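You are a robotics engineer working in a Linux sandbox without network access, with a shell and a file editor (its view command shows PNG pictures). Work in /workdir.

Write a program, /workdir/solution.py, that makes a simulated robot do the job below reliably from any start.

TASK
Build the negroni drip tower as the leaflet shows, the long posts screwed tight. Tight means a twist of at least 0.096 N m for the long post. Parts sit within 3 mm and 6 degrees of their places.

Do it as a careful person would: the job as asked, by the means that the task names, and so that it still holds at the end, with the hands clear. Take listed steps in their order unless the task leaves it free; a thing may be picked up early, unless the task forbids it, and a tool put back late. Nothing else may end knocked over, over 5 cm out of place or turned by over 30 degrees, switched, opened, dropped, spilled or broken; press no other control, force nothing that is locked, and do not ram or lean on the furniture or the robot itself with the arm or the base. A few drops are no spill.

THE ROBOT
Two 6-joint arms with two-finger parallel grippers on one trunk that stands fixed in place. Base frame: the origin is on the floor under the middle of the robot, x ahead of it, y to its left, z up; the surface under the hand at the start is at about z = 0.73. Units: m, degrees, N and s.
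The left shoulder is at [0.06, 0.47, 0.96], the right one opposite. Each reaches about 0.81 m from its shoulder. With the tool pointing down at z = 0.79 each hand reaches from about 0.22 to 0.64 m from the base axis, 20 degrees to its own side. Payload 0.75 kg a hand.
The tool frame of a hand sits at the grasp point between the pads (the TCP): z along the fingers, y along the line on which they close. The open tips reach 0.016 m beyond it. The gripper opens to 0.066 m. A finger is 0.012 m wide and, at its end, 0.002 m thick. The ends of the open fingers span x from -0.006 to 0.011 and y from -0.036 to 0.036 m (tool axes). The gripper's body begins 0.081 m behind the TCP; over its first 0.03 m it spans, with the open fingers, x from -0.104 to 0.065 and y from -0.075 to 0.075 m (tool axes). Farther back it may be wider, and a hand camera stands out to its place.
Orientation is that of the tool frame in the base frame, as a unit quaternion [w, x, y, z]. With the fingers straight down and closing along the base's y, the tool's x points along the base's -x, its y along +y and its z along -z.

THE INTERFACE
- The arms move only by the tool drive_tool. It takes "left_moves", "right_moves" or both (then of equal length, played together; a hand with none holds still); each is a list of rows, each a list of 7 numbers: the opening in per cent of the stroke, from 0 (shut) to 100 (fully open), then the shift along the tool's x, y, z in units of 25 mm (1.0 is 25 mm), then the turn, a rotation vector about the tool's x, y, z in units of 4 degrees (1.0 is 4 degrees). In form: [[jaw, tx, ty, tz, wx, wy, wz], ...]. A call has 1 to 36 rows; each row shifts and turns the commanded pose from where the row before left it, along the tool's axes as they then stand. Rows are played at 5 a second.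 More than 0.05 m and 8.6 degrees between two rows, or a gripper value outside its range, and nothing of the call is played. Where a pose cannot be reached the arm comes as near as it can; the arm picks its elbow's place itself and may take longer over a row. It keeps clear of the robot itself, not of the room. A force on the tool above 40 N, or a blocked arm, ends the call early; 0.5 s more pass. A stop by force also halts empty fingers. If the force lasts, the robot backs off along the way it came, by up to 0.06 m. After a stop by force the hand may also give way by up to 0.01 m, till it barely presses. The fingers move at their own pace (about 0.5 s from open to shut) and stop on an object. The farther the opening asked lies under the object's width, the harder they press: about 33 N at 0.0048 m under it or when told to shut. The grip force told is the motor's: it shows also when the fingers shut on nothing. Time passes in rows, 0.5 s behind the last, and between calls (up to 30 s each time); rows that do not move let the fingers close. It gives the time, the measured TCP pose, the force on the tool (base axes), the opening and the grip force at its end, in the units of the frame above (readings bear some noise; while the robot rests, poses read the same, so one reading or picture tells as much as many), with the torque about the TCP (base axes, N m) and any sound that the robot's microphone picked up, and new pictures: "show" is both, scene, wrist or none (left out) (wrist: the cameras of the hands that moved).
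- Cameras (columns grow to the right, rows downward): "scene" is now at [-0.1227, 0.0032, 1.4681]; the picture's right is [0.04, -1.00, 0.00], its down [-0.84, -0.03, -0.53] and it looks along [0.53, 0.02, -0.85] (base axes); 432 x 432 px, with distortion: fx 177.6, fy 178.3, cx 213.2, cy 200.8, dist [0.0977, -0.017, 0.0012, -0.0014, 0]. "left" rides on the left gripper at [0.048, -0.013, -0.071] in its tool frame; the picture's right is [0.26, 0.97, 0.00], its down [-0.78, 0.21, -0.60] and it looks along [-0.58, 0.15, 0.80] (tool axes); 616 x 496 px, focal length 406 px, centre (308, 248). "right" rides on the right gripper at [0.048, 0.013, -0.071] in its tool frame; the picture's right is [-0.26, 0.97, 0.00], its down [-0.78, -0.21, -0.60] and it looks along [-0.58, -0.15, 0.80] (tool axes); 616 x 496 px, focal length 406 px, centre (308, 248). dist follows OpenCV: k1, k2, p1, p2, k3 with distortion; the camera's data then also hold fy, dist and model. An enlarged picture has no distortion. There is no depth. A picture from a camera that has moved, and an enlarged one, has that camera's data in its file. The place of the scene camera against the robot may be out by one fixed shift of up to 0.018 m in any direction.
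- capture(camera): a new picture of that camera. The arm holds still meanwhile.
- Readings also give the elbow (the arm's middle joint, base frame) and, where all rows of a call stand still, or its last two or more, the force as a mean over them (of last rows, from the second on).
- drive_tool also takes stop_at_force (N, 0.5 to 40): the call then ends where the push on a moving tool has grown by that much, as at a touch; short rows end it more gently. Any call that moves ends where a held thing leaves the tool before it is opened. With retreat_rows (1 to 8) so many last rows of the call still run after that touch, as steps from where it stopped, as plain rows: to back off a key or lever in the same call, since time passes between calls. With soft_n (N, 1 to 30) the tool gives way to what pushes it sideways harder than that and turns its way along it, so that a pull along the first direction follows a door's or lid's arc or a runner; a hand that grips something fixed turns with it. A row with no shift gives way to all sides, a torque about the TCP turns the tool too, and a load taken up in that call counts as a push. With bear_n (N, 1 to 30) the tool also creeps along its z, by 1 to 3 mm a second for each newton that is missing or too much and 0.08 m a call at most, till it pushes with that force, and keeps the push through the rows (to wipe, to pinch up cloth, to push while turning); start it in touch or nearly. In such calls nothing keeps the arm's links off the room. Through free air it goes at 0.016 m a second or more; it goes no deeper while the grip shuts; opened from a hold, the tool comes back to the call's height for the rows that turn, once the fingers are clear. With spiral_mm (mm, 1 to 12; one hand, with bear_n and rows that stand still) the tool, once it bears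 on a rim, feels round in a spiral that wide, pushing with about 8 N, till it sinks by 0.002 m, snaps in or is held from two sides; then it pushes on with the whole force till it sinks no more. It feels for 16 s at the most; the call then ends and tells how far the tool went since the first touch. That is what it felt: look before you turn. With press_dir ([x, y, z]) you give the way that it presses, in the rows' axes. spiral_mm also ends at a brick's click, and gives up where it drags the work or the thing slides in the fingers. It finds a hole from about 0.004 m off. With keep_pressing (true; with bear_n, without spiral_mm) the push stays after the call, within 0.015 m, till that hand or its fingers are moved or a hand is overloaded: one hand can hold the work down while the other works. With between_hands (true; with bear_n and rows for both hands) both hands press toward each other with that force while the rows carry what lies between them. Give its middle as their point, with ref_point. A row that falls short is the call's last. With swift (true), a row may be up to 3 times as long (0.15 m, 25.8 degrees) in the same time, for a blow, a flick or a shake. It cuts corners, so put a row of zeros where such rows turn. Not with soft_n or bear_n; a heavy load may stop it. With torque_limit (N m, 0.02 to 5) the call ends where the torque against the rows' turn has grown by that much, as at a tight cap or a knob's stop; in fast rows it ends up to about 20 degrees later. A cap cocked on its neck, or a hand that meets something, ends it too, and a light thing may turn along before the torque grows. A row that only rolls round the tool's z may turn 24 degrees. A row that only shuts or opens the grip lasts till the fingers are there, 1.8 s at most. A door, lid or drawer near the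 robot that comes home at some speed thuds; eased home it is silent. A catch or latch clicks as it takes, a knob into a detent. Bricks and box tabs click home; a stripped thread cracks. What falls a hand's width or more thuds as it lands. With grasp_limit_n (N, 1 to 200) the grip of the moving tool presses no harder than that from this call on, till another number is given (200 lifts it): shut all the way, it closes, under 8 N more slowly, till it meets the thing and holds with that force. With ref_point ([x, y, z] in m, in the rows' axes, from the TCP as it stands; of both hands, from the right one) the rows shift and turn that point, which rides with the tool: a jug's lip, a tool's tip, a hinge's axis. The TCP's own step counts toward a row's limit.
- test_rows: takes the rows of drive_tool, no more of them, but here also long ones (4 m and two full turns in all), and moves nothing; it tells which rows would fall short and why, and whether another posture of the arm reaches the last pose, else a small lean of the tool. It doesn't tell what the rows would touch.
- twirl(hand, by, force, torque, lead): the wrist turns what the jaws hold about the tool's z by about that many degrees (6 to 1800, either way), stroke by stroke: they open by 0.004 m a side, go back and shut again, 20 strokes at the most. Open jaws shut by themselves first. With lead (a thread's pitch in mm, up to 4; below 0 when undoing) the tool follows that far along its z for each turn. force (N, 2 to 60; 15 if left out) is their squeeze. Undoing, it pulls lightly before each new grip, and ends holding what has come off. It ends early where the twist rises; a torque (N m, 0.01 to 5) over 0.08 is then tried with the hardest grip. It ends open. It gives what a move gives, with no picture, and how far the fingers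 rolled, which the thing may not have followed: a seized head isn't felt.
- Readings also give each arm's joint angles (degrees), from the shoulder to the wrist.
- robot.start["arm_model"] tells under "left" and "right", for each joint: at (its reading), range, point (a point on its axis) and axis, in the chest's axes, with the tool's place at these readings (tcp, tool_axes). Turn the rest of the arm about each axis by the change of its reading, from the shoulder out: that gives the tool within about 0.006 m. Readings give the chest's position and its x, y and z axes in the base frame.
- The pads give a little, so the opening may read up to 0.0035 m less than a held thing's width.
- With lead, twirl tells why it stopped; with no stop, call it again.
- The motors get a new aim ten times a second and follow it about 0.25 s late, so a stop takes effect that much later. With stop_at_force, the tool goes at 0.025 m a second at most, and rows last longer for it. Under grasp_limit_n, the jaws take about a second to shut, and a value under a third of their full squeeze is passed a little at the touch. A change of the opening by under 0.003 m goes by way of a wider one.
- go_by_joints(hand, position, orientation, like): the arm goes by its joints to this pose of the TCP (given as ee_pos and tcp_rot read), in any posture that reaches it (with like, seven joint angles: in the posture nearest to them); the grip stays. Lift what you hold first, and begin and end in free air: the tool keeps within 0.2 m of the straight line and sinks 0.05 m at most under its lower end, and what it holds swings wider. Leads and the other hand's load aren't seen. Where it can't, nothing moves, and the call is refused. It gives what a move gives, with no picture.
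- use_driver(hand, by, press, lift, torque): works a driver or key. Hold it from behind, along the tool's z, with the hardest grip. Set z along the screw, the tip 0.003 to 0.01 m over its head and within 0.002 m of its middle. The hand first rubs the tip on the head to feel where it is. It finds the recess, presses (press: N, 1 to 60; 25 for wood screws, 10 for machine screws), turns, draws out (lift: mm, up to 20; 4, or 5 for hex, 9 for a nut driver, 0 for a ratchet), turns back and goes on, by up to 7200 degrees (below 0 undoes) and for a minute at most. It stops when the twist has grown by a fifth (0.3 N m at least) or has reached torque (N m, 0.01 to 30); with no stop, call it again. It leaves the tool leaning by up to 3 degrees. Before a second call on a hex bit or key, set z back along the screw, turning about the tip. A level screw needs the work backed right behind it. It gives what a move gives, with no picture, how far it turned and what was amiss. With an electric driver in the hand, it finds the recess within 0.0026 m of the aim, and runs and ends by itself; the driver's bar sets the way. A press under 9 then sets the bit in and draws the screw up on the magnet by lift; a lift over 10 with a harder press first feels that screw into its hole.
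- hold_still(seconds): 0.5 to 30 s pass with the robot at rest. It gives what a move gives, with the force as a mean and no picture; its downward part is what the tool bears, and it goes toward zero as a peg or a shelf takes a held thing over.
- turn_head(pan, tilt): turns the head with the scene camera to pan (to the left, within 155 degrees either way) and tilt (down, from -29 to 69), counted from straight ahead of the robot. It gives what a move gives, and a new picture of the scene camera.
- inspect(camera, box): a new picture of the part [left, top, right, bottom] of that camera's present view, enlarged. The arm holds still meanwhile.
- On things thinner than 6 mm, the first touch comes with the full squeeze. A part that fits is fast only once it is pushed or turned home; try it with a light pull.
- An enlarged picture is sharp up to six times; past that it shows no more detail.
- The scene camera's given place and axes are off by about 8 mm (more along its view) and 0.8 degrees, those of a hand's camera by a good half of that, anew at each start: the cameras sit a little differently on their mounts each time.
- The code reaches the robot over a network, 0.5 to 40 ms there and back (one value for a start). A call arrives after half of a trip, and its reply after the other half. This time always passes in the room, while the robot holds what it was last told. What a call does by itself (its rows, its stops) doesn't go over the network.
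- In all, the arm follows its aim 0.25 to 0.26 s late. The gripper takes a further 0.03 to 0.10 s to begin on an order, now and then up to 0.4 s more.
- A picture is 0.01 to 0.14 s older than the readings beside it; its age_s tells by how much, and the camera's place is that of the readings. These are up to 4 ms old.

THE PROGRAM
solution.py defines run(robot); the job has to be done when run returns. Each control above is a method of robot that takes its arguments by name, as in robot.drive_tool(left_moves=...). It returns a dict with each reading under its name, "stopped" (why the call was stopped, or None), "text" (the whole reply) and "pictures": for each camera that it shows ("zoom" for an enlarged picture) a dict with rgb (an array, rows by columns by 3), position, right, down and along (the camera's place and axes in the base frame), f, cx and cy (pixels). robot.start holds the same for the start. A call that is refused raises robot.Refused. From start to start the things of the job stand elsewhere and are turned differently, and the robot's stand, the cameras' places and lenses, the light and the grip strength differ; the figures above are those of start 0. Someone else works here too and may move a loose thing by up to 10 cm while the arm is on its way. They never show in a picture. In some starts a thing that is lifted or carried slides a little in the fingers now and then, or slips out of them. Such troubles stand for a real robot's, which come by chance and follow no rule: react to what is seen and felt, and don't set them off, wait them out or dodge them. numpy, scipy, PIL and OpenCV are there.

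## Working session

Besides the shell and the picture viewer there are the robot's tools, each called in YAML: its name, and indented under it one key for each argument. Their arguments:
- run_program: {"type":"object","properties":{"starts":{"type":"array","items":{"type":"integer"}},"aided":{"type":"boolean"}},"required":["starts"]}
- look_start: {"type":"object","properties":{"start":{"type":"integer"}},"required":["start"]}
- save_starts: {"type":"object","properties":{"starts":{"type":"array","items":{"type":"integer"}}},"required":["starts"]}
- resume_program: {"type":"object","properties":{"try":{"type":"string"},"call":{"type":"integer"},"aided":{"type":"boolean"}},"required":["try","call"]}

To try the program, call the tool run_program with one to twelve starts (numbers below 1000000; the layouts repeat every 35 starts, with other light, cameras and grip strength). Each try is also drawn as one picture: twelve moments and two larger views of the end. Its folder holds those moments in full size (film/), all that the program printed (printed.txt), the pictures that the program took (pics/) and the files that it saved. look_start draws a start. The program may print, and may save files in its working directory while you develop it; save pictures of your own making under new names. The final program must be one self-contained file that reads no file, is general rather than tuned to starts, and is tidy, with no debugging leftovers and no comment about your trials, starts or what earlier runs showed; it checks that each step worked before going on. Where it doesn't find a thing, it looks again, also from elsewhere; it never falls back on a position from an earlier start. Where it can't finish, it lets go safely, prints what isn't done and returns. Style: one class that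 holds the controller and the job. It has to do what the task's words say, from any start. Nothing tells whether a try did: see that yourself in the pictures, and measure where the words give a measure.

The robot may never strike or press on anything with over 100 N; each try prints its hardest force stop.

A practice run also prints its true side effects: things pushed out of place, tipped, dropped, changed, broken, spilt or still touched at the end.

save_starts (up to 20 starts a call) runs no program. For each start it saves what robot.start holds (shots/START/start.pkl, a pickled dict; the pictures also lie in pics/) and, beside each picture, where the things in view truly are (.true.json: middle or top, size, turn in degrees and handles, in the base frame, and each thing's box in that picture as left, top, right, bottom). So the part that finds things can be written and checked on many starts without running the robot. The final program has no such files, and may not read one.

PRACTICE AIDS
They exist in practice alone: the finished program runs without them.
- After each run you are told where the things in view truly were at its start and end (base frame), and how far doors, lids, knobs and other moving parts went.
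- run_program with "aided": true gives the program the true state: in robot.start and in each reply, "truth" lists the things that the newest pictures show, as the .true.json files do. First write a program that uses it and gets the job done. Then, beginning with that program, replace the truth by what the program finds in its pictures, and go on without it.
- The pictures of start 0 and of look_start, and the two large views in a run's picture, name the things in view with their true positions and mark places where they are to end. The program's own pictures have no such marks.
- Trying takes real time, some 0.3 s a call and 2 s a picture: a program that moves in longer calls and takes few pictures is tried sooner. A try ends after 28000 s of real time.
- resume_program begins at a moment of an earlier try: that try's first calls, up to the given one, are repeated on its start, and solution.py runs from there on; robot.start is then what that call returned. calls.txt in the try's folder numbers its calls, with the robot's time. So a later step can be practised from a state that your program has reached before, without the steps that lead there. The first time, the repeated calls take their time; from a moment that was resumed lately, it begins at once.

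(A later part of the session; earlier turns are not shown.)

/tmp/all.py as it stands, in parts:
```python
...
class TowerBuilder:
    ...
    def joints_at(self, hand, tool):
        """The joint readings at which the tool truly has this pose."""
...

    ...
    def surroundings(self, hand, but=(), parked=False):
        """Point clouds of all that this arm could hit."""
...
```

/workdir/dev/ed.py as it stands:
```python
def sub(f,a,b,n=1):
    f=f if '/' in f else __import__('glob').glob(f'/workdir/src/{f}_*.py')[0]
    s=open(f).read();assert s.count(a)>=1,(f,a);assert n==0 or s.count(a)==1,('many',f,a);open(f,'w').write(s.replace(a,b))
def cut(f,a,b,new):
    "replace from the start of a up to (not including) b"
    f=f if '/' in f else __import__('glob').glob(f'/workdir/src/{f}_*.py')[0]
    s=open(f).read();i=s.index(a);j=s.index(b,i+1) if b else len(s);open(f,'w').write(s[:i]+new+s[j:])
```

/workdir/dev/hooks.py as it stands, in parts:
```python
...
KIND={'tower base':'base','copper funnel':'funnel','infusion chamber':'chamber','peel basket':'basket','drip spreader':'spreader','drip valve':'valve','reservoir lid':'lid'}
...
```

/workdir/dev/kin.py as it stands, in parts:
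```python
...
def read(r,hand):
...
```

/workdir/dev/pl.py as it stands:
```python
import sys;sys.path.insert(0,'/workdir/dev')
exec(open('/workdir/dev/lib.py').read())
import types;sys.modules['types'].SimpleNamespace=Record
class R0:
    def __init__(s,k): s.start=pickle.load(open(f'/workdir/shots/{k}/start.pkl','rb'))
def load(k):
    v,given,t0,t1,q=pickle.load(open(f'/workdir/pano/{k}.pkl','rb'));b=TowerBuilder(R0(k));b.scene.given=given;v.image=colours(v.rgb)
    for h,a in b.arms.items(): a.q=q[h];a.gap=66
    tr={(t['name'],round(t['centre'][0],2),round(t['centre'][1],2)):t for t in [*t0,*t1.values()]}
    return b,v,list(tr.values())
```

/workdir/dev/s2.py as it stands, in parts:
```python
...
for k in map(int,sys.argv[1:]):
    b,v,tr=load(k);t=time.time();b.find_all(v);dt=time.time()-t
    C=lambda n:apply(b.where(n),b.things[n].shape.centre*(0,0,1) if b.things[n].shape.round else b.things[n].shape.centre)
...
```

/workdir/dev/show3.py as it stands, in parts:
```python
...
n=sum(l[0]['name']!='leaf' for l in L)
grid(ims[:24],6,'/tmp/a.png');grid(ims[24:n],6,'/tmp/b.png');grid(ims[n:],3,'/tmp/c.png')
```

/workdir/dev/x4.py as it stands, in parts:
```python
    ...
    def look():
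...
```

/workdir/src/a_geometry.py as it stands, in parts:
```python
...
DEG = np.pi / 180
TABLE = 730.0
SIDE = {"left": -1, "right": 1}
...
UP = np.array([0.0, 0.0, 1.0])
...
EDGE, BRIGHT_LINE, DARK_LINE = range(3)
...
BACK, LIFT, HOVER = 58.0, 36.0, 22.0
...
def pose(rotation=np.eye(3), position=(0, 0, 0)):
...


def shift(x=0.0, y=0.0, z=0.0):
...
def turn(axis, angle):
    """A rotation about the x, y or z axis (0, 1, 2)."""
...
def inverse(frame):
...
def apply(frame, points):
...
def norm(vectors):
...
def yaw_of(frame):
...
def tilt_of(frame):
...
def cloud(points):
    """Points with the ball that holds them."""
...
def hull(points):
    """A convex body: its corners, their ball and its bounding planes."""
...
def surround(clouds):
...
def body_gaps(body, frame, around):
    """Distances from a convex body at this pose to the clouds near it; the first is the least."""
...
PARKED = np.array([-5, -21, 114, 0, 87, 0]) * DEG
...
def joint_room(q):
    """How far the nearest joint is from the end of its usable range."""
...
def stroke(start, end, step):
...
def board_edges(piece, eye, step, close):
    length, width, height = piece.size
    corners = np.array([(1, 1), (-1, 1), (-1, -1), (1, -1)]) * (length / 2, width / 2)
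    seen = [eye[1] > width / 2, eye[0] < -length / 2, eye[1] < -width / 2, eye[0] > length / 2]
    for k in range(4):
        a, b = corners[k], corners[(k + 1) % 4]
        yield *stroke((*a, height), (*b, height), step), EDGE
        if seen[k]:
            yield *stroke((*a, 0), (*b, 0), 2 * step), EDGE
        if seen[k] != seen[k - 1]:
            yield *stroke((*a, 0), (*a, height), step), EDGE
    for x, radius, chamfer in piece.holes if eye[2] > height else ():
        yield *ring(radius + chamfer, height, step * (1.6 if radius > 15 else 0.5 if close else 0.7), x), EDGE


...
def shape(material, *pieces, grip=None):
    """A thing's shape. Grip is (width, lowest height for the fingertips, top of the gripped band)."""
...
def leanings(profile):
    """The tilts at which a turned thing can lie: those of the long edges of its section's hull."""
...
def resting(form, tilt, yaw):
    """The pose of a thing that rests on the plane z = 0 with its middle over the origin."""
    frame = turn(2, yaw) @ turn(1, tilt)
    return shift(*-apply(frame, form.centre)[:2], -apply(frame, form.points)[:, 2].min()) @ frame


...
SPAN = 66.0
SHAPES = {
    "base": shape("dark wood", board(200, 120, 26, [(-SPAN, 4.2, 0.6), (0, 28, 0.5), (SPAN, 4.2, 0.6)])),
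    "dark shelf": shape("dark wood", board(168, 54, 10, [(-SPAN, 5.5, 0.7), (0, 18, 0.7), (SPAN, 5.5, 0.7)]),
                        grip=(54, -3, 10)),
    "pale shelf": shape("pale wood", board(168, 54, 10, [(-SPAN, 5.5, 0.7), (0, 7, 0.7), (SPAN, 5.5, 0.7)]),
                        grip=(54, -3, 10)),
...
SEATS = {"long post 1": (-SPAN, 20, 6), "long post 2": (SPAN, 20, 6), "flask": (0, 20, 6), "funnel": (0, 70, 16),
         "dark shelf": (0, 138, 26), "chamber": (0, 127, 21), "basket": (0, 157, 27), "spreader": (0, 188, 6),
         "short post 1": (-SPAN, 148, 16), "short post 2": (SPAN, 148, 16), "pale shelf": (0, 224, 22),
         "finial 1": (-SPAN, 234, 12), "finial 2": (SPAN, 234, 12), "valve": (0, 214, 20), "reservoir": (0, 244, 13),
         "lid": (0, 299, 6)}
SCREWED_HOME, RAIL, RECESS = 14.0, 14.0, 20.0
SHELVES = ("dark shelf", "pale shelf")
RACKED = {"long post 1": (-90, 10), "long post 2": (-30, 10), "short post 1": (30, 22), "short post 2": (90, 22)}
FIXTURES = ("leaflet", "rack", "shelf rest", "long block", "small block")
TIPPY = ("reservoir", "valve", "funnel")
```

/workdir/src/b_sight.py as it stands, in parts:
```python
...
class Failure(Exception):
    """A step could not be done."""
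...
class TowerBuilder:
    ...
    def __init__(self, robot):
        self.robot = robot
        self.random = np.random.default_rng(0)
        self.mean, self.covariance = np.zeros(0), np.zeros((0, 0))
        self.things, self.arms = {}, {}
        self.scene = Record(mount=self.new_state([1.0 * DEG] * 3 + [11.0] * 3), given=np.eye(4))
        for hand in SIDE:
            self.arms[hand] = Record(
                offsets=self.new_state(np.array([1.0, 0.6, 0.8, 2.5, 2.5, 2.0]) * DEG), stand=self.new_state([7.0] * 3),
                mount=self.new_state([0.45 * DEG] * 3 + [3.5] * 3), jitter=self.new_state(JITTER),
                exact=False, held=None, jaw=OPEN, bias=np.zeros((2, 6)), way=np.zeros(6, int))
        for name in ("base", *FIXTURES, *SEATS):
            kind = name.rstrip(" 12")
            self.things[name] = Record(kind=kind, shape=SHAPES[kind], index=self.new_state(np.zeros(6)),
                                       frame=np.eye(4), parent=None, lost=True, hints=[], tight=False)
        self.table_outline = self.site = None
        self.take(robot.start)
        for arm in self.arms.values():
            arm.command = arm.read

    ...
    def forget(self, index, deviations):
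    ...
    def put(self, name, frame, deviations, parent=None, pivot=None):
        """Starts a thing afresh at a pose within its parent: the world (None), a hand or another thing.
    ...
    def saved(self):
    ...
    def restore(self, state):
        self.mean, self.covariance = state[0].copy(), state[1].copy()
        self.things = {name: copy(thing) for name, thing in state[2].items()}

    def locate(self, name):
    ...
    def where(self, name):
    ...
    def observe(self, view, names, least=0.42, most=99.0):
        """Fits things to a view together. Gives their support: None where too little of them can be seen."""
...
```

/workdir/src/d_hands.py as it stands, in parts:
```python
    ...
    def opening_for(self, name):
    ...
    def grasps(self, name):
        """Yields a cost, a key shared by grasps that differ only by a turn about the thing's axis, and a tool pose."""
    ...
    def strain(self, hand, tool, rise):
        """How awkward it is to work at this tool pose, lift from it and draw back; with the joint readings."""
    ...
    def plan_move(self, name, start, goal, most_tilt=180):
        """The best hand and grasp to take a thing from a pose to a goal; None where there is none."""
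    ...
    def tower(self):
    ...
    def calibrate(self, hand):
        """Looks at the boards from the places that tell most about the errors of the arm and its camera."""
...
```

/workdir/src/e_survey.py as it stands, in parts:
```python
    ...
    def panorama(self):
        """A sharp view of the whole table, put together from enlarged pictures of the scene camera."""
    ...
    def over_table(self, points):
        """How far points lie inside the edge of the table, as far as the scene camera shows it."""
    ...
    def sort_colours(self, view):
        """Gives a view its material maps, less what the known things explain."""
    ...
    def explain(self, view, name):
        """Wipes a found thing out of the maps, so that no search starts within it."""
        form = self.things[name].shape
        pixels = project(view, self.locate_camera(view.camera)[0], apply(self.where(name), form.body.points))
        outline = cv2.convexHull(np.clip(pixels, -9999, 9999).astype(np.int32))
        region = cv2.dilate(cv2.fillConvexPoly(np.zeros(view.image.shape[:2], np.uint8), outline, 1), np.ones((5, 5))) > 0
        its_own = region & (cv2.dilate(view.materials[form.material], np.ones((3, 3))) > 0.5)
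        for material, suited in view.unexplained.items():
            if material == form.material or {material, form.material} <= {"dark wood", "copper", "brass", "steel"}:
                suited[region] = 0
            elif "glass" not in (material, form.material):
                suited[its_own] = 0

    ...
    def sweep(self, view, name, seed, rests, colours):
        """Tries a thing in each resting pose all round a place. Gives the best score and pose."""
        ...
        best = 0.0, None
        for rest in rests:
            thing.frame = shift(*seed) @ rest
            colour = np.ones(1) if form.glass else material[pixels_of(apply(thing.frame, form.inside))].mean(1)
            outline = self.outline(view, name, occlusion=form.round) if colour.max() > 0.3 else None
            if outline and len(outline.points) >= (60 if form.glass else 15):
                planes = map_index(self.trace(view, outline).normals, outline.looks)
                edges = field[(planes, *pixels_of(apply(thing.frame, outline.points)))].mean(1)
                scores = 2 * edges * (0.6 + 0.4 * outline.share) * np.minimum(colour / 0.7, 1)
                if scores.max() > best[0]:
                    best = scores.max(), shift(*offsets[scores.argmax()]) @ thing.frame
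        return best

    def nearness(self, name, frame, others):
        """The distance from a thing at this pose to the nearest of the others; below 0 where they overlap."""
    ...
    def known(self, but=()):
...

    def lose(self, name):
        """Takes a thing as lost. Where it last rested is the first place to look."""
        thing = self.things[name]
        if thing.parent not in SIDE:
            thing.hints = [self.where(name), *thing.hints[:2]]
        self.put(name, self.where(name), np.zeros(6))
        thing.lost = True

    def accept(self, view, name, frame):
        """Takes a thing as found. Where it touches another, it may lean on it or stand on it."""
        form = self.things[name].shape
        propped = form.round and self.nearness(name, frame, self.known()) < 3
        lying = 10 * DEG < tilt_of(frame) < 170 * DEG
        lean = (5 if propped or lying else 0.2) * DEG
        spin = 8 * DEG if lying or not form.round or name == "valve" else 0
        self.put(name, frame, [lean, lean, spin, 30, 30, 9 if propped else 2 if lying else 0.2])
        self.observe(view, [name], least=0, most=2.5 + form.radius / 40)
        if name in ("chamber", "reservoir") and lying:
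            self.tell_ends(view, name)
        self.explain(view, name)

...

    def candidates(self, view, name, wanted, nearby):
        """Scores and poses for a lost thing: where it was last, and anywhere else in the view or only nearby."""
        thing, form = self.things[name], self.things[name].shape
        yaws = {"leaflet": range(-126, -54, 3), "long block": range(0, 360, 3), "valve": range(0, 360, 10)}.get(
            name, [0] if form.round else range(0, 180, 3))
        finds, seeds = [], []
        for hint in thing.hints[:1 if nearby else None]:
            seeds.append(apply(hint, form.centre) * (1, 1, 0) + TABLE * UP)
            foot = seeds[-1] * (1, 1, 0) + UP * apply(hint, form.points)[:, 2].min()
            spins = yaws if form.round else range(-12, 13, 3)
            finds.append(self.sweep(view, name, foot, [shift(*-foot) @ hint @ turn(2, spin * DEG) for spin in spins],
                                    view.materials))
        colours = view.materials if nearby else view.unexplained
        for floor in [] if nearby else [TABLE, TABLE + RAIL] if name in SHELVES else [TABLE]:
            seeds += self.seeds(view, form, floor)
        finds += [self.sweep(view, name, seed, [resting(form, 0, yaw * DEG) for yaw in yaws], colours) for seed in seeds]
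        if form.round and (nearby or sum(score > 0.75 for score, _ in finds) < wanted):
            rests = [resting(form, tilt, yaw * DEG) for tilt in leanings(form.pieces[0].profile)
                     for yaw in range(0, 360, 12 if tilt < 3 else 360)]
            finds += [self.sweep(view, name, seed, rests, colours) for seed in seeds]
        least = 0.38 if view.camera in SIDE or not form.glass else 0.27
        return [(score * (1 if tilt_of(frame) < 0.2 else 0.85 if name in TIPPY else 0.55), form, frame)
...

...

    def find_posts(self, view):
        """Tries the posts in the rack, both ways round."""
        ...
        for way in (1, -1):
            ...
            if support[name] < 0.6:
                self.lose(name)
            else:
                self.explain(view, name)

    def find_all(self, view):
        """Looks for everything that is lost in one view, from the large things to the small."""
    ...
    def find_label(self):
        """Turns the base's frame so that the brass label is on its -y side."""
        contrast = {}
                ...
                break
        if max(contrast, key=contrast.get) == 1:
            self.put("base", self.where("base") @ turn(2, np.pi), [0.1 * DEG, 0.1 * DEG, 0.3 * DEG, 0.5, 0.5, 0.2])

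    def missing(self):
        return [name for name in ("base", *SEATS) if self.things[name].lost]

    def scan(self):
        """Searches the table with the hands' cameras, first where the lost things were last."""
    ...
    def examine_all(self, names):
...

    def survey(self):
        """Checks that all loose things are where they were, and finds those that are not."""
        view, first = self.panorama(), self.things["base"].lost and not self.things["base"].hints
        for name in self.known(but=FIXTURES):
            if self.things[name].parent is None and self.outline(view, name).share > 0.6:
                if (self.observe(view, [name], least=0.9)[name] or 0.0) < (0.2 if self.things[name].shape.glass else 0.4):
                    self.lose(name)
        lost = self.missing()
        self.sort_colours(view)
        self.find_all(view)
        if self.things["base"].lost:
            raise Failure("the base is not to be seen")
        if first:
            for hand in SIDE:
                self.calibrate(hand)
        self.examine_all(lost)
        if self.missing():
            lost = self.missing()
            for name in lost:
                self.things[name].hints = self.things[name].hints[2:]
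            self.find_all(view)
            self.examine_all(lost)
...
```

```bash
cd /workdir && python3 - <<'EOF'
exec(open('/workdir/dev/ed.py').read())
sub('a','frame = turn(2, yaw) @ turn(1, tilt)\n','frame = turn(2, yaw) @ turn(1, -tilt)\n')
sub('b','''        self.things = {name: copy(thing) for name, thing in state[2].items()}
''','''        for name, thing in state[2].items():
            vars(self.things[name]).update(vars(thing))
''')
sub('b','self.table_outline = self.site = None\n','self.table_outline = self.site = self.label_side = None\n        self.calibrated = False\n')
cut('e','    def lose(self','    def accept(self','''    def lose(self, name):
        """Takes a thing as lost. Where it was last is the first place to look."""
        thing = self.things[name]
        thing.hints = [self.where(name), *thing.hints[:2]]
        self.put(name, self.where(name), np.zeros(6))
        thing.lost = True

''')
sub('e','''        form = self.things[name].shape
        propped =''','''        form, hints = self.things[name].shape, self.things[name].hints
        if not form.round and hints and frame[:3, 0] @ hints[0][:3, 0] < 0:
            frame = frame @ turn(2, np.pi)
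        propped =''')
cut('e','    def candidates(self','    def find_posts','''    def candidates(self, view, name, wanted, near):
        """Scores and poses for a lost thing: near a given pose, else where it has been and anywhere in the view."""
        form = self.things[name].shape
        yaws = {"leaflet": range(-126, -54, 3), "long block": range(0, 360, 3), "valve": range(0, 360, 10)}.get(
            name, [0] if form.round else range(0, 180, 3))
        finds, seeds = [], []
        self.forget(self.things[name].index, np.zeros(6))
        for hint in self.things[name].hints if near is None else [near]:
            seeds.append(apply(hint, form.centre) * (1, 1, 0) + TABLE * UP)
            foot = seeds[-1] * (1, 1, 0) + UP * apply(hint, form.points)[:, 2].min()
            rests = [shift(*-foot) @ hint @ turn(2, spin * DEG) for spin in (yaws if form.round else range(-12, 13, 3))]
            finds.append(self.sweep(view, name, foot, rests, view.materials))
        for floor in [] if near is not None else [TABLE + RAIL, TABLE] if name in SHELVES else [TABLE]:
            seeds += self.seeds(view, form, floor) if floor > TABLE or name not in SHELVES or seeds else []
        colours = view.unexplained if near is None else view.materials
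        finds += [self.sweep(view, name, seed, [resting(form, 0, yaw * DEG) for yaw in yaws], colours) for seed in seeds]
        if form.round and sum(score > 0.8 for score, _ in finds) < wanted:
            rests = [resting(form, tilt, yaw * DEG) for tilt in leanings(form.pieces[0].profile)
                     for yaw in range(0, 360, 12 if tilt < 3 else 360)]
            finds += [self.sweep(view, name, seed, rests, colours) for seed in seeds]
        least = 0.27 if form.glass and view.camera == "scene" else 0.38
        return [(score * (1 if tilt_of(frame) < 0.2 else 0.85 if name in TIPPY else 0.55), form, frame)
                for score, frame in finds if score > least]

    def find(self, view, names, near=None):
        """Looks for those of these things that are lost, and accepts the clearest finds first."""
        lost, finds = [name for name in names if self.things[name].lost], []
        for name in lost:
            twins = [other for other in lost if self.things[other].kind == self.things[name].kind]
            if name == twins[0] or self.things[name].hints:
                finds += self.candidates(view, name, len(twins), near)
        for score, form, frame in sorted(finds, key=lambda entry: -entry[0]):
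            name = next((name for name in lost if self.things[name].lost and self.things[name].shape is form), None)
            rivals = [other for other in self.known() if other in lost or self.things[other].shape is form
                      or self.things[other].shape.glass and form.glass]
            if name and self.nearness(name, frame, rivals) > -7:
                self.accept(view, name, frame)
                self.things[name].score = score

''')
sub('e','''        for floor in [] if near is not None else [TABLE + RAIL, TABLE] if name in SHELVES else [TABLE]:
            seeds += self.seeds(view, form, floor) if floor > TABLE or name not in SHELVES or seeds else []
''','''        if near is None:
            seeds += self.seeds(view, form, TABLE + (RAIL if name in SHELVES and not seeds else 0))
''')
sub('e','''            self.lose(name)
            self.sort_colours(view)
            self.find(view, [name], nearby=True)
''','''            thing.lost = True
            self.sort_colours(view)
            self.find(view, [name], near=before)
''')
sub('e','''        """Turns the base's frame so that the brass label is on its -y side."""''','''        """Finds out which of the base's long sides bears the brass label."""''')
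cut('e','        if max(contrast, key=contrast.get) == 1:','    def missing','''        self.label_side = max(contrast, key=contrast.get)

''')
cut('e','    def survey(self',None,'''    def survey(self):
        """Checks that all loose things are where they were, and finds those that are not."""
        view = self.panorama()
        for name in self.known(but=FIXTURES):
            thing = self.things[name]
            if thing.parent is None and self.outline(view, name).share > 0.6:
                if (self.observe(view, [name], least=0.9)[name] or 0.0) < (0.2 if thing.shape.glass else 0.4):
                    self.lose(name)
        self.sort_colours(view)
        for _ in range(2):
            lost = self.missing()
            self.find_all(view)
            if not self.calibrated and not self.things["base"].lost:
                for hand in SIDE:
                    self.calibrate(hand)
                self.calibrated = True
            self.examine_all(lost)
        self.scan()
        if self.missing():
            raise Failure("not found: " + ", ".join(self.missing()))
''')
EOF
cat > src/f_plans.py <<'EOF'

    # ------------------------------------------------------------ planning ahead

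    def seat_of(self, name):
        """A part's goal in the tower. The valve's knob has to face the label, and the shelves lie along the base."""
        x, z, depth = SEATS[name]
        yaws = [90 * self.label_side] if name == "valve" else range(0, 360, 15 if self.things[name].shape.round else 180)
        return Record(parent="base", depth=depth,
                      frames=[self.where("base") @ shift(x, 0, z) @ turn(2, yaw * DEG) for yaw in yaws])

    def waiting(self):
        """The parts that are not in the tower yet, in the leaflet's order."""
        return [name for name in SEATS if self.things[name].parent != "base"]

    def cost_later(self, name, start):
        """How hard a part's step will be from this pose, with the tower at its site and built up to that step."""
        state, waiting = self.saved(), self.waiting()
        if self.site is not None:
            self.put("base", self.site, np.zeros(6))
        for earlier in waiting[:waiting.index(name)]:
            self.put(earlier, shift(SEATS[earlier][0], 0, SEATS[earlier][1]), np.zeros(6), "base")
        plan = self.plan_move(name, start, self.seat_of(name))
        self.restore(state)
        return plan.cost if plan else np.inf

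    def screwing_pose(self, base, x):
        """How awkward it is to screw in the post at x, with the better hand for it and its joints at a stroke's start."""
        options = []
        for hand in SIDE:
            tool = shift(*apply(base, (x, 0, SCREWED_HOME + 115)))
            bearing = np.arctan2(tool[1, 3] + 470 * SIDE[hand], tool[0, 3] - 60)
            cost, readings = self.strain(hand, tool @ turn(2, bearing) @ turn(1, np.pi), LIFT)
            if readings:
                options.append((cost, hand, [np.append(q[:5], -SIDE[hand] * 150 * DEG) for q in readings]))
        return min(options, default=(np.inf, None, None))

    def swept_by(self, start, end):
        """The room that the base takes up on a straight way between two poses."""
        outline = SHAPES["base"].body.points * (1, 1, 8)
        return hull(np.vstack([apply(start, outline), apply(end, outline)]))

    def clouds(self, names):
        return {name: surround([cloud(apply(self.where(name), self.things[name].shape.points))]) for name in names}

    def in_the_way(self, site, clouds):
        """Those of the things that would come too near the base on its way to a site, or there."""
        base = self.where("base")
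        bodies = self.swept_by(base, base), self.swept_by(base, site), self.swept_by(site, site)
        gaps = {name: [body_gaps(body, np.eye(4), around)[0] for body in bodies] for name, around in clouds.items()}
        return [name for name, (now, on_the_way, there) in gaps.items()
                if on_the_way < min(now - 1, 11) or there < min(14, now + 14 * (norm(site - base).max() > 1))]

    def choose_site(self):
        """Chooses where to drag the base, so that the arms reach all of the tower and few parts have to make room."""
        base, options = self.where("base"), []
        fixed = [name for name in self.known() if name in (*FIXTURES, *SHELVES, *RACKED)]
        fixed, loose = self.clouds(fixed), self.clouds(self.known(but=["base", *fixed]))
        for x, y in [base[:2, 3], *itertools.product(range(260, 530, 14), range(-200, 220, 14))]:
            site = pose(base[:3, :3], (x, y, base[2, 3]))
            cost = sum(self.screwing_pose(site, hole)[0] for hole in (-SPAN, SPAN))
            if cost < np.inf and self.over_table(apply(site, SHAPES["base"].body.points)).min() > 6:
                if not self.in_the_way(site, fixed):
                    cost += sum((max(0, np.hypot(x - 60, y + 470 * side) - 540) / 45) ** 2 for side in SIDE.values())
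                    options.append((cost + 1.2 * len(self.in_the_way(site, loose)) + (norm(site - base).max() > 1), site))
        best, tried = (np.inf, None), []
        for cost, self.site in sorted(options, key=lambda option: option[0]):
            if cost < best[0] and len(tried) < 25 and all(norm(self.site - other).max() > 18 for other in tried):
                tried.append(self.site)
                for name in ("pale shelf", "dark shelf", *RACKED):
                    if cost < best[0]:
                        cost += min(self.cost_later(name, self.where(name)), 25) / (1 if name in SHELVES else 3)
                best = min(best, (cost, self.site), key=lambda option: option[0])
        self.site = best[1]
        if self.site is None:
            raise Failure("there is no place for the tower within reach")

    def free_spots(self, name):
        """Places on the table where a part could wait, the handiest first."""
        form, base = self.things[name].shape, self.where("base")
        site = base if self.site is None else self.site
        bodies = [(self.things[other].shape.body, inverse(self.where(other))) for other in self.known(but=[name])]
        bodies.append((self.swept_by(base, site), np.eye(4)))
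        spots = np.array(list(itertools.product(range(240, 660, 12), range(-640, 600, 12), [TABLE])))
        probes = spots[:, None] + UP * np.array([8, 22, 45, 75])[:, None]
        room = np.min([(apply(back, probes) @ body.planes[:, :3].T + body.planes[:, 3]).max(2).min(1)
                       for body, back in bodies], axis=0) - norm(form.points[:, :2]).max()
        reaches = [norm(spots[:, :2] - (60, -470 * side)) for side in SIDE.values()
                   if norm(self.where(name)[:2, 3] - (60, -470 * side)) < 770]
        costs = (np.min([np.square((reach - 430) / 90) for reach in reaches or [0 * room]], axis=0)
                 + np.square(np.maximum(45 - room, 0) / 18) + np.square(np.maximum(200 - norm(spots - site[:3, 3]), 0) / 60))
        chosen = []
        for k in np.argsort(costs):
            if room[k] > 14 and len(chosen) < 24 and all(norm(spots[k] - spots[other]) > 55 for other in chosen):
                if self.over_table(spots[k]) > form.radius + 12:
                    chosen.append(k)
        return spots[chosen]

    def plan_relocation(self, name):
        """The cost and the goal of the best move to a spot from which the part's own step is possible."""
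        form, now = self.things[name].shape, self.where(name)
        upright = tilt_of(now) < 15 * DEG
        best = np.inf, None
        for tilt in [0] if upright else [0, *(tilt for tilt in leanings(form.pieces[0].profile) if tilt < 2.2)]:
            any_yaw = form.round and tilt == 0 and name != "valve"
            for count, spot in enumerate(self.free_spots(name)):
                if best[0] < 6 + 2 * count:
                    return best
                frames = [shift(*spot) @ resting(form, tilt, yaw * DEG) for yaw in range(0, 360, 15)]
                if not self.plan_move(name, now, Record(parent=None, depth=0, frames=frames)):
                    continue
                for choice in [frames] if any_yaw else [[frame] for frame in frames[::3]]:
                    goal = Record(parent=None, depth=0, frames=choice)
                    plan = self.plan_move(name, now, goal)
                    if plan and plan.cost < best[0]:
                        best = min(best, (plan.cost + self.cost_later(name, choice[0]), goal), key=lambda option: option[0])
        return best

    def resting_on(self, name):
        """The waiting parts that stand on this one."""
        bottoms = {other: apply(self.where(other), self.things[other].shape.points)[:, 2].min() for other in self.waiting()}
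        return [other for other, bottom in bottoms.items()
                if bottom > bottoms[name] + 7 and self.nearness(other, self.where(other), [name]) < 3.5]
EOF
git mv 2>/dev/null; mv src/f_job.py src/g_job.py
cat > dev/p1.py <<'EOF'
exec(open('/workdir/dev/pl.py').read())
def ps(T): return f"[{T[0,3]:.0f} {T[1,3]:.0f} y{yaw_of(T)/DEG:.0f} t{tilt_of(T)/DEG:.0f}]"
for k in map(int,sys.argv[1:]):
    b,v,tr=load(k);st,to=pickle.load(open(f'/workdir/pano/f{k}.pkl','rb'))
    for n,t in st[2].items(): t.shape=SHAPES[t.kind]
    b.restore(st);b.table_outline=v,to;b.label_side=-1;t=time.time()
    for a in b.arms.values(): a.q=PARKED
    try: b.choose_site()
    except Failure as e: print(k,e);continue
    way=b.in_the_way(b.site,b.clouds(b.known(but=['base'])));t1=time.time()-t
    c={n:b.cost_later(n,b.where(n)) for n in b.waiting() if not b.things[n].lost}
    print(k,'%.0fs %.0fs'%(t1,time.time()-t),ps(b.where('base')),'->',ps(b.site),'screw',[(round(b.screwing_pose(b.site,x)[0],1),b.screwing_pose(b.site,x)[1][0]) for x in(-SPAN,SPAN)],'way',way,{n:round(float(x)) if x<99 else 'X' for n,x in c.items() if x>8},flush=True)
EOF
sed -i 's/t=time.time();b.find_all(v)/t=time.time();b.sort_colours(v);b.find_all(v)/' dev/s2.py
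(OMP_NUM_THREADS=1 python3 dev/s2.py 0 2 4 6 8 10 12 14 16 18 > /tmp/a.txt &  OMP_NUM_THREADS=1 python3 dev/s2.py 1 3 5 7 9 11 13 15 17 19 > /tmp/b.txt; wait); cat /tmp/a.txt /tmp/b.txt | sort -n | sed "s/'valve:[0-9]mm t0.0',* *//"
```

```text
0 25s LOST [] BAD ['reservoir:9mm t0/0'] low {'leaflet': 0.47, 'flask': 0.36}
1 25s LOST [] BAD [] low {'leaflet': 0.46, 'flask': 0.4, 'reservoir': 0.49}
2 25s LOST [] BAD ['reservoir:10mm t0/0'] low {'leaflet': 0.44, 'flask': 0.42}
3 24s LOST [] BAD ['reservoir:6mm t4/4'] low {'leaflet': 0.49, 'flask': 0.3}
4 27s LOST [] BAD ['short post 2:60mm t0/0', 'long post 2:60mm t0/0'] low {'leaflet': 0.43, 'flask': 0.37, 'chamber': 0.47}
5 22s LOST [] BAD [] low {'leaflet': 0.49, 'flask': 0.35}
6 22s LOST [] BAD [] low {'leaflet': 0.4, 'flask': 0.46}
7 23s LOST [] BAD [] low {'leaflet': 0.44, 'flask': 0.33, 'reservoir': 0.47}
8 24s LOST [] BAD [] low {'leaflet': 0.44, 'flask': 0.37, 'reservoir': 0.43}
9 27s LOST [] BAD ['finial 1:39mm t0/0', 'valve:6mm t65/61', 'reservoir:11mm t57/54'] low {'leaflet': 0.46, 'flask': 0.38, 'valve': 0.47, 'reservoir': 0.44}
10 24s LOST [] BAD ['chamber:5mm t1/0'] low {'leaflet': 0.45, 'flask': 0.36}
11 22s LOST [] BAD [] low {'leaflet': 0.43, 'flask': 0.36}
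12 25s LOST [] BAD [] low {'leaflet': 0.44, 'flask': 0.34}
13 24s LOST [] BAD [] low {'leaflet': 0.46, 'flask': 0.36}
14 25s LOST [] BAD [] low {'leaflet': 0.48, 'flask': 0.47, 'reservoir': 0.35}
15 26s LOST [] BAD ['reservoir:8mm t53/53'] low {'leaflet': 0.48, 'reservoir': 0.38}
16 26s LOST [] BAD [] low {'leaflet': 0.46, 'flask': 0.39}
17 25s LOST [] BAD ['chamber:5mm t1/0', ] low {'leaflet': 0.4, 'flask': 0.39}
18 24s LOST [] BAD [] low {'leaflet': 0.46}
19 25s LOST [] BAD ['reservoir:25mm t90/90'] low {'leaflet': 0.39, 'flask': 0.35}
```

```bash
cd /workdir && python3 - <<'EOF'
exec(open('/workdir/dev/ed.py').read())
sub('e','least = 0.27 if form.glass and view.camera == "scene" else 0.38','least = 0.27 if (form.glass or name == "leaflet") and view.camera == "scene" else 0.38')
import cv2
a=cv2.imread('/tmp/f4.png')[200:400,400:720];cv2.imwrite('/tmp/b.png',cv2.resize(a,None,fx=2,fy=2))
EOF
(OMP_NUM_THREADS=1 python3 dev/p1.py 0 2 4 6 8 10 12 14 16 18 > /tmp/a.txt 2>&1 &  OMP_NUM_THREADS=1 python3 dev/p1.py 1 3 5 7 9 11 13 15 17 19 > /tmp/b.txt 2>&1; wait); cat /tmp/a.txt /tmp/b.txt | sort -n | sed 's/np.float64//g'
```

```text
0 3s 7s [469 85 y95 t0] -> [302 52 y95 t0] screw [((0.0), 'r'), ((0.0), 'l')] way ['funnel', 'finial 2'] {'flask': 14, 'funnel': 'X', 'spreader': 11, 'finial 1': 13, 'finial 2': 'X'}
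1 2s 7s [459 65 y91 t0] -> [288 38 y91 t0] screw [((0.0), 'r'), ((0.0), 'l')] way ['basket', 'finial 2'] {'flask': 12, 'basket': 12, 'finial 2': 'X', 'reservoir': 27}
2 2s 5s [469 -98 y99 t0] -> [344 -18 y99 t0] screw [((0.0), 'r'), ((0.0), 'l')] way ['basket'] {'flask': 9, 'basket': 'X', 'finial 1': 'X'}
3 2s 6s [501 58 y31 t0] -> [344 24 y31 t0] screw [((0.0), 'l'), ((0.0), 'l')] way ['finial 1'] {'finial 1': 'X'}
4 2s 5s [422 -66 y91 t0] -> [288 -18 y91 t0] screw [((0.0), 'r'), ((0.0), 'l')] way ['chamber'] {'flask': 19, 'chamber': 'X', 'finial 1': 10}
5 6s 11s [474 49 y91 t0] -> [302 10 y91 t0] screw [((0.0), 'r'), ((0.0), 'l')] way ['flask', 'finial 1', 'finial 2'] {'flask': 'X', 'finial 1': 'X', 'finial 2': 9}
6 4s 8s [540 117 y91 t0] -> [358 24 y91 t0] screw [((0.0), 'r'), ((0.0), 'l')] way ['finial 1', 'finial 2', 'lid'] {'flask': 9, 'finial 1': 'X', 'finial 2': 'X', 'reservoir': 'X', 'lid': 'X'}
7 1s 6s [538 114 y178 t0] -> [330 38 y178 t0] screw [((0.0), 'l'), ((0.0), 'l')] way ['funnel', 'valve', 'lid'] {'flask': 9, 'funnel': 'X', 'valve': 8, 'lid': 'X'}
8 3s 5s [368 76 y117 t0] -> [344 24 y117 t0] screw [((0.0), 'r'), ((0.0), 'l')] way [] {'flask': 18, 'basket': 8, 'reservoir': 17}
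9 3s 6s [375 11 y98 t0] -> [344 24 y98 t0] screw [((0.0), 'r'), ((0.0), 'l')] way [] {'flask': 8, 'finial 1': 18, 'finial 2': 'X', 'valve': 'X', 'reservoir': 9}
10 2s 6s [477 -26 y93 t0] -> [372 24 y93 t0] screw [((0.0), 'r'), ((0.0), 'l')] way ['finial 1'] {'finial 1': 'X', 'finial 2': 16}
11 2s 7s [534 65 y56 t0] -> [358 38 y56 t0] screw [((0.0), 'r'), ((0.0), 'l')] way ['flask', 'funnel', 'spreader'] {'flask': 'X', 'funnel': 'X', 'spreader': 'X', 'finial 2': 9}
12 2s 7s [523 -75 y5 t0] -> [344 24 y5 t0] screw [((0.0), 'r'), ((0.3), 'l')] way ['funnel', 'finial 1', 'finial 2'] {'flask': 8, 'finial 1': 'X', 'finial 2': 'X'}
13 2s 5s [510 80 y7 t0] -> [344 80 y7 t0] screw [((0.0), 'l'), ((0.0), 'l')] way [] {'finial 2': 10}
14 2s 6s [352 121 y1 t0] -> [344 80 y1 t0] screw [((0.0), 'l'), ((0.0), 'l')] way ['finial 1', 'lid'] {'flask': 8, 'finial 1': 'X', 'finial 2': 9, 'reservoir': 20}
15 7s 11s [382 37 y87 t0] -> [302 38 y87 t0] screw [((0.0), 'r'), ((0.0), 'l')] way ['finial 2'] {'flask': 'X', 'dark shelf': 'X', 'finial 2': 'X'}
16 3s 6s [505 24 y155 t0] -> [358 66 y155 t0] screw [((0.3), 'l'), ((0.0), 'l')] way ['finial 2'] {'flask': 9, 'short post 2': 8, 'finial 2': 'X'}
17 3s 6s [506 63 y90 t0] -> [330 38 y90 t0] screw [((0.0), 'r'), ((0.0), 'l')] way ['flask'] {'flask': 'X', 'basket': 9}
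18 1s 5s [622 94 y-0 t0] -> [344 38 y-0 t0] screw [((0.0), 'l'), ((0.1), 'l')] way ['spreader', 'finial 2'] {'flask': 9, 'spreader': 'X', 'finial 2': 'X'}
19 2s 7s [522 -6 y149 t0] -> [358 -4 y149 t0] screw [((0.2), 'r'), ((0.0), 'l')] way ['flask', 'basket', 'finial 1', 'finial 2'] {'flask': 8, 'finial 1': 'X', 'finial 2': 'X', 'reservoir': 9}
```

View /tmp/b.png

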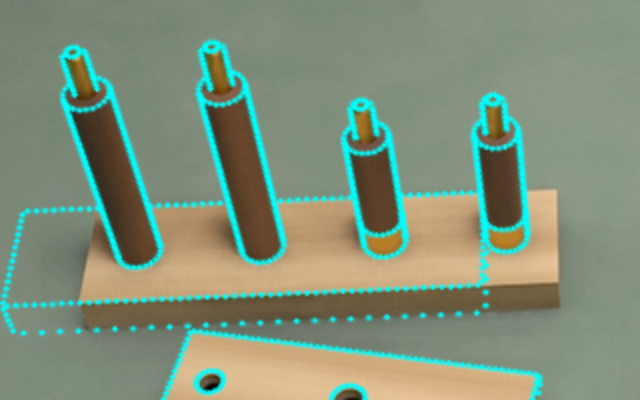

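```bash
cd /workdir && python3 - <<'EOF'
exec(open('/workdir/dev/ed.py').read())
sub('a','''        yield *stroke((*a, height), (*b, height), step), EDGE
''','''        yield *stroke((*a, height), (*b, height), step * min(1, 1.5 * norm(b - a) / length)), EDGE
''')
sub('e','np.minimum(colour / 0.7, 1)','np.minimum(colour / (0.7 if form.round else 0.9), 1)')
s=open('dev/p1.py').read()
s+='''    for n in [n for n in c if c[n]>15 or n in way]:
        t=time.time();cost,goal=b.plan_relocation(n);print(k,'   ',n,ps(b.where(n)),'%.0f'%c[n],'->','%.0f'%cost,goal and ps(goal.frames[0]),'%.0fs'%(time.time()-t),flush=True)
'''
open('dev/p2.py','w').write(s)
EOF
(OMP_NUM_THREADS=1 python3 dev/p2.py 0 2 4 6 8 10 12 14 16 18 > /tmp/a.txt 2>&1 &  OMP_NUM_THREADS=1 python3 dev/p2.py 1 3 5 7 9 11 13 15 17 19 > /tmp/b.txt 2>&1; wait); cat /tmp/a.txt /tmp/b.txt | grep -v screw| sort -n -s | sed 's/np.float64//g'
```

```text
0     funnel [333 73 y-0 t0] inf -> 0 [480 560 y0 t0] 0s
0     finial 2 [340 138 y-0 t0] inf -> 9 [492 488 y0 t0] 2s
1     basket [318 -27 y-0 t0] 12 -> 1 [480 560 y0 t0] 0s
1     finial 2 [300 57 y-0 t0] inf -> 9 [480 560 y0 t0] 2s
1     reservoir [590 -176 y-152 t88] 27 -> 24 [396 -569 y-90 t55] 4s
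2     basket [340 26 y-0 t0] inf -> 2 [456 -640 y0 t0] 0s
2     finial 1 [636 49 y0 t0] inf -> inf None 1s
3     finial 1 [334 53 y-0 t0] inf -> 10 [480 560 y0 t0] 2s
4     flask [415 -362 y0 t0] 19 -> 19 [396 -328 y0 t0] 5s
4     chamber [282 -10 y0 t0] inf -> 0 [468 -604 y0 t0] 0s
5     flask [340 -42 y-0 t0] inf -> 13 [492 -520 y0 t0] 3s
5     finial 1 [303 80 y0 t0] inf -> 11 [480 560 y0 t0] 3s
5     finial 2 [334 134 y0 t0] 9 -> 9 [480 560 y0 t0] 2s
6     finial 1 [384 98 y-0 t0] inf -> 11 [480 572 y0 t0] 3s
6     finial 2 [341 91 y-0 t0] inf -> 9 [480 572 y0 t0] 2s
6     reservoir [647 9 y-0 t0] inf -> inf None 1s
6     lid [375 5 y-0 t0] inf -> 3 [492 -472 y0 t0] 0s
7     funnel [367 75 y-0 t0] inf -> 0 [480 560 y0 t0] 0s
7     valve [297 101 y13 t0] 8 -> 1 [484 556 y135 t0] 2s
7     lid [446 -16 y-0 t0] inf -> 3 [480 560 y0 t0] 0s
8     flask [423 -102 y0 t0] 18 -> 9 [492 -472 y0 t0] 1s
8     reservoir [289 -251 y-176 t90] 17 -> 15 [492 -447 y90 t55] 3s
9     finial 1 [261 -62 y-0 t0] 18 -> 10 [492 -472 y0 t0] 4s
9     finial 2 [321 -414 y0 t0] inf -> inf None 16s
9     valve [355 -405 y3 t65] inf -> 17 [416 -596 y45 t0] 4s
10     finial 1 [373 -43 y-0 t0] inf -> 10 [468 -604 y0 t0] 3s
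10     finial 2 [279 -39 y0 t0] 16 -> 10 [492 464 y0 t0] 3s
11     flask [325 92 y-0 t0] inf -> 12 [480 560 y0 t0] 3s
11     funnel [323 15 y-0 t1] inf -> 1 [480 560 y0 t0] 0s
11     spreader [354 -2 y-0 t0] inf -> 4 [480 560 y0 t0] 1s
12     funnel [317 -54 y0 t0] 5 -> 1 [480 560 y0 t0] 0s
12     finial 1 [355 68 y0 t0] inf -> 9 [480 560 y0 t0] 2s
12     finial 2 [305 -1 y0 t0] inf -> 11 [492 464 y0 t0] 3s
14     finial 1 [399 27 y-0 t0] inf -> 10 [480 560 y0 t0] 3s
14     reservoir [579 -289 y-162 t88] 20 -> 19 [492 -497 y-90 t55] 5s
14     lid [293 -7 y-0 t0] 4 -> 1 [480 560 y0 t0] 0s
15     flask [611 -7 y0 t0] inf -> inf None 1s
15     dark shelf [236 256 y94 t0] inf -> inf None 8s
15     finial 2 [279 93 y-0 t0] inf -> 9 [480 560 y0 t0] 2s
16     finial 2 [363 34 y-0 t0] inf -> 10 [480 560 y0 t0] 2s
17     flask [301 111 y0 t0] inf -> 8 [480 560 y0 t0] 1s
18     spreader [432 19 y-0 t0] inf -> 4 [480 560 y0 t0] 1s
18     finial 2 [301 -5 y-0 t0] inf -> 10 [480 560 y0 t0] 3s
19     flask [343 115 y0 t0] 8 -> 8 [480 560 y0 t0] 1s
19     basket [335 -76 y0 t0] 7 -> 3 [480 560 y0 t0] 0s
19     finial 1 [315 17 y-0 t0] inf -> 11 [468 -604 y0 t0] 3s
19     finial 2 [358 31 y0 t0] inf -> 10 [480 560 y0 t0] 2s
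```

```bash
cd /workdir && cat > dev/p3.py <<'EOF'
exec(open('/workdir/dev/pl.py').read())
for a in sys.argv[1:]:
    k,n=a.split(',');k=int(k)
    b,v,tr=load(k);st,to=pickle.load(open(f'/workdir/pano/f{k}.pkl','rb'))
    for _,t in st[2].items(): t.shape=SHAPES[t.kind]
    b.restore(st);b.table_outline=v,to;b.label_side=-1
    for a in b.arms.values(): a.q=PARKED
    c=min((1e3*np.array(x['centre']) for x in tr if KIND.get(x['name'],x['name'])==b.things[n].kind),key=lambda c:norm(c-b.where(n)[:3,3]));d=(c-b.where(n)[:3,3])*(1,1,0)
    for m in b.known(): b.put(m,shift(*d)@b.where(m),np.zeros(6))
    print(k,n,c,d);R=[]
    for hand in SIDE:
        ar=b.surroundings(hand,but=[n],parked=True)
        for cost,key,g in b.grasps(n):
            T=b.where(n)@g;qs=[b.joints_at(hand,F) for F in (T,shift(z=LIFT)@T,T@shift(z=-BACK))];room=min(joint_room(q) for q in qs)/DEG
            if room>-3 and abs(qs[0][3])<1.3:
                G=[b.gaps(hand,q,b.opening_for(n),ar).min() for q in qs];R.append((min(room,min(G)-4),room,hand,key,np.round(qs[0]/DEG),np.round(G)))
    for r in sorted(R,key=lambda r:-r[0])[:4]: print('  ',*r[1:])
EOF
python3 dev/p3.py "2,finial 1" 6,reservoir 15,flask "15,dark shelf"
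```

```text
2 finial 1 [630.  42. 743.] [-5.9  -6.97  0.  ]
   -2.3491876503118307 left (-40, 0, 0) [ 38.  70.  39. -10.  31.  15.] [-11.  -5.  -9.]
   -1.0635268591307268 left (40, 0, 0) [  38.   69.   43.  -11.   29. -164.] [-15. -10.  -9.]
   -1.6325772774034113 left (-50, 0, 0) [ 43.  70.  46. -51.  27.  66.] [-16. -16.  12.]
   -1.2464676036641622 left (50, 0, 0) [  43.   69.   48.  -54.   26. -111.] [-16. -16.   1.]
6 reservoir [639.   6. 760.] [-8.39 -3.43  0.  ]
   -2.603571253739807 left (50, 0, 0) [  41.   71.   39.  -22.   23. -152.] [-6. 20. 21.]
   -2.1903456038687823 left (50, 0, 0) [ 37.  70.  40.  17.  21. 159.] [-6. 20. 21.]
   -2.9851200870228602 right (60, 0, 0) [  42.   71.   44.  -63.   12. -111.] [ -6.  11. -22.]
15 flask [614. -18. 763.] [  2.92 -11.49   0.  ]
   -0.5807832373475511 right (40, 0, 0) [  41.   69.   41.  -14.   32. -159.] [19. 27. 31.]
   -1.511574440831581 right (-40, 0, 0) [ 38.  70.  38.   8.  33. -12.] [ 7. 28. 24.]
   -1.575461157325852 right (-50, 0, 0) [ 45.  70.  43. -49.  31.  66.] [ 4. 28. 33.]
   -1.999051345446345 right (-40, 0, 0) [ 41.  70.  37. -13.  34.  19.] [16. 27. 26.]
15 dark shelf [243. 248. 749.] [ 6.79 -8.22  0.  ]
   10.957467054625644 left (0, -22, 0) [ 48.  17. 138.   0.  25. -38.] [-0.  7. 14.]
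   10.334307623272995 left (0, 22, 0) [ 47.  17. 139.   0.  24. 141.] [-0.  7. 14.]
   12.97456381168119 left (0, 0, 0) [ 51.  19. 134.   0.  27. -35.] [-0.  8. 16.]
   12.323304681348397 left (0, 0, 0) [ 50.  18. 135.   0.  26. 144.] [-0.  8. 16.]
```

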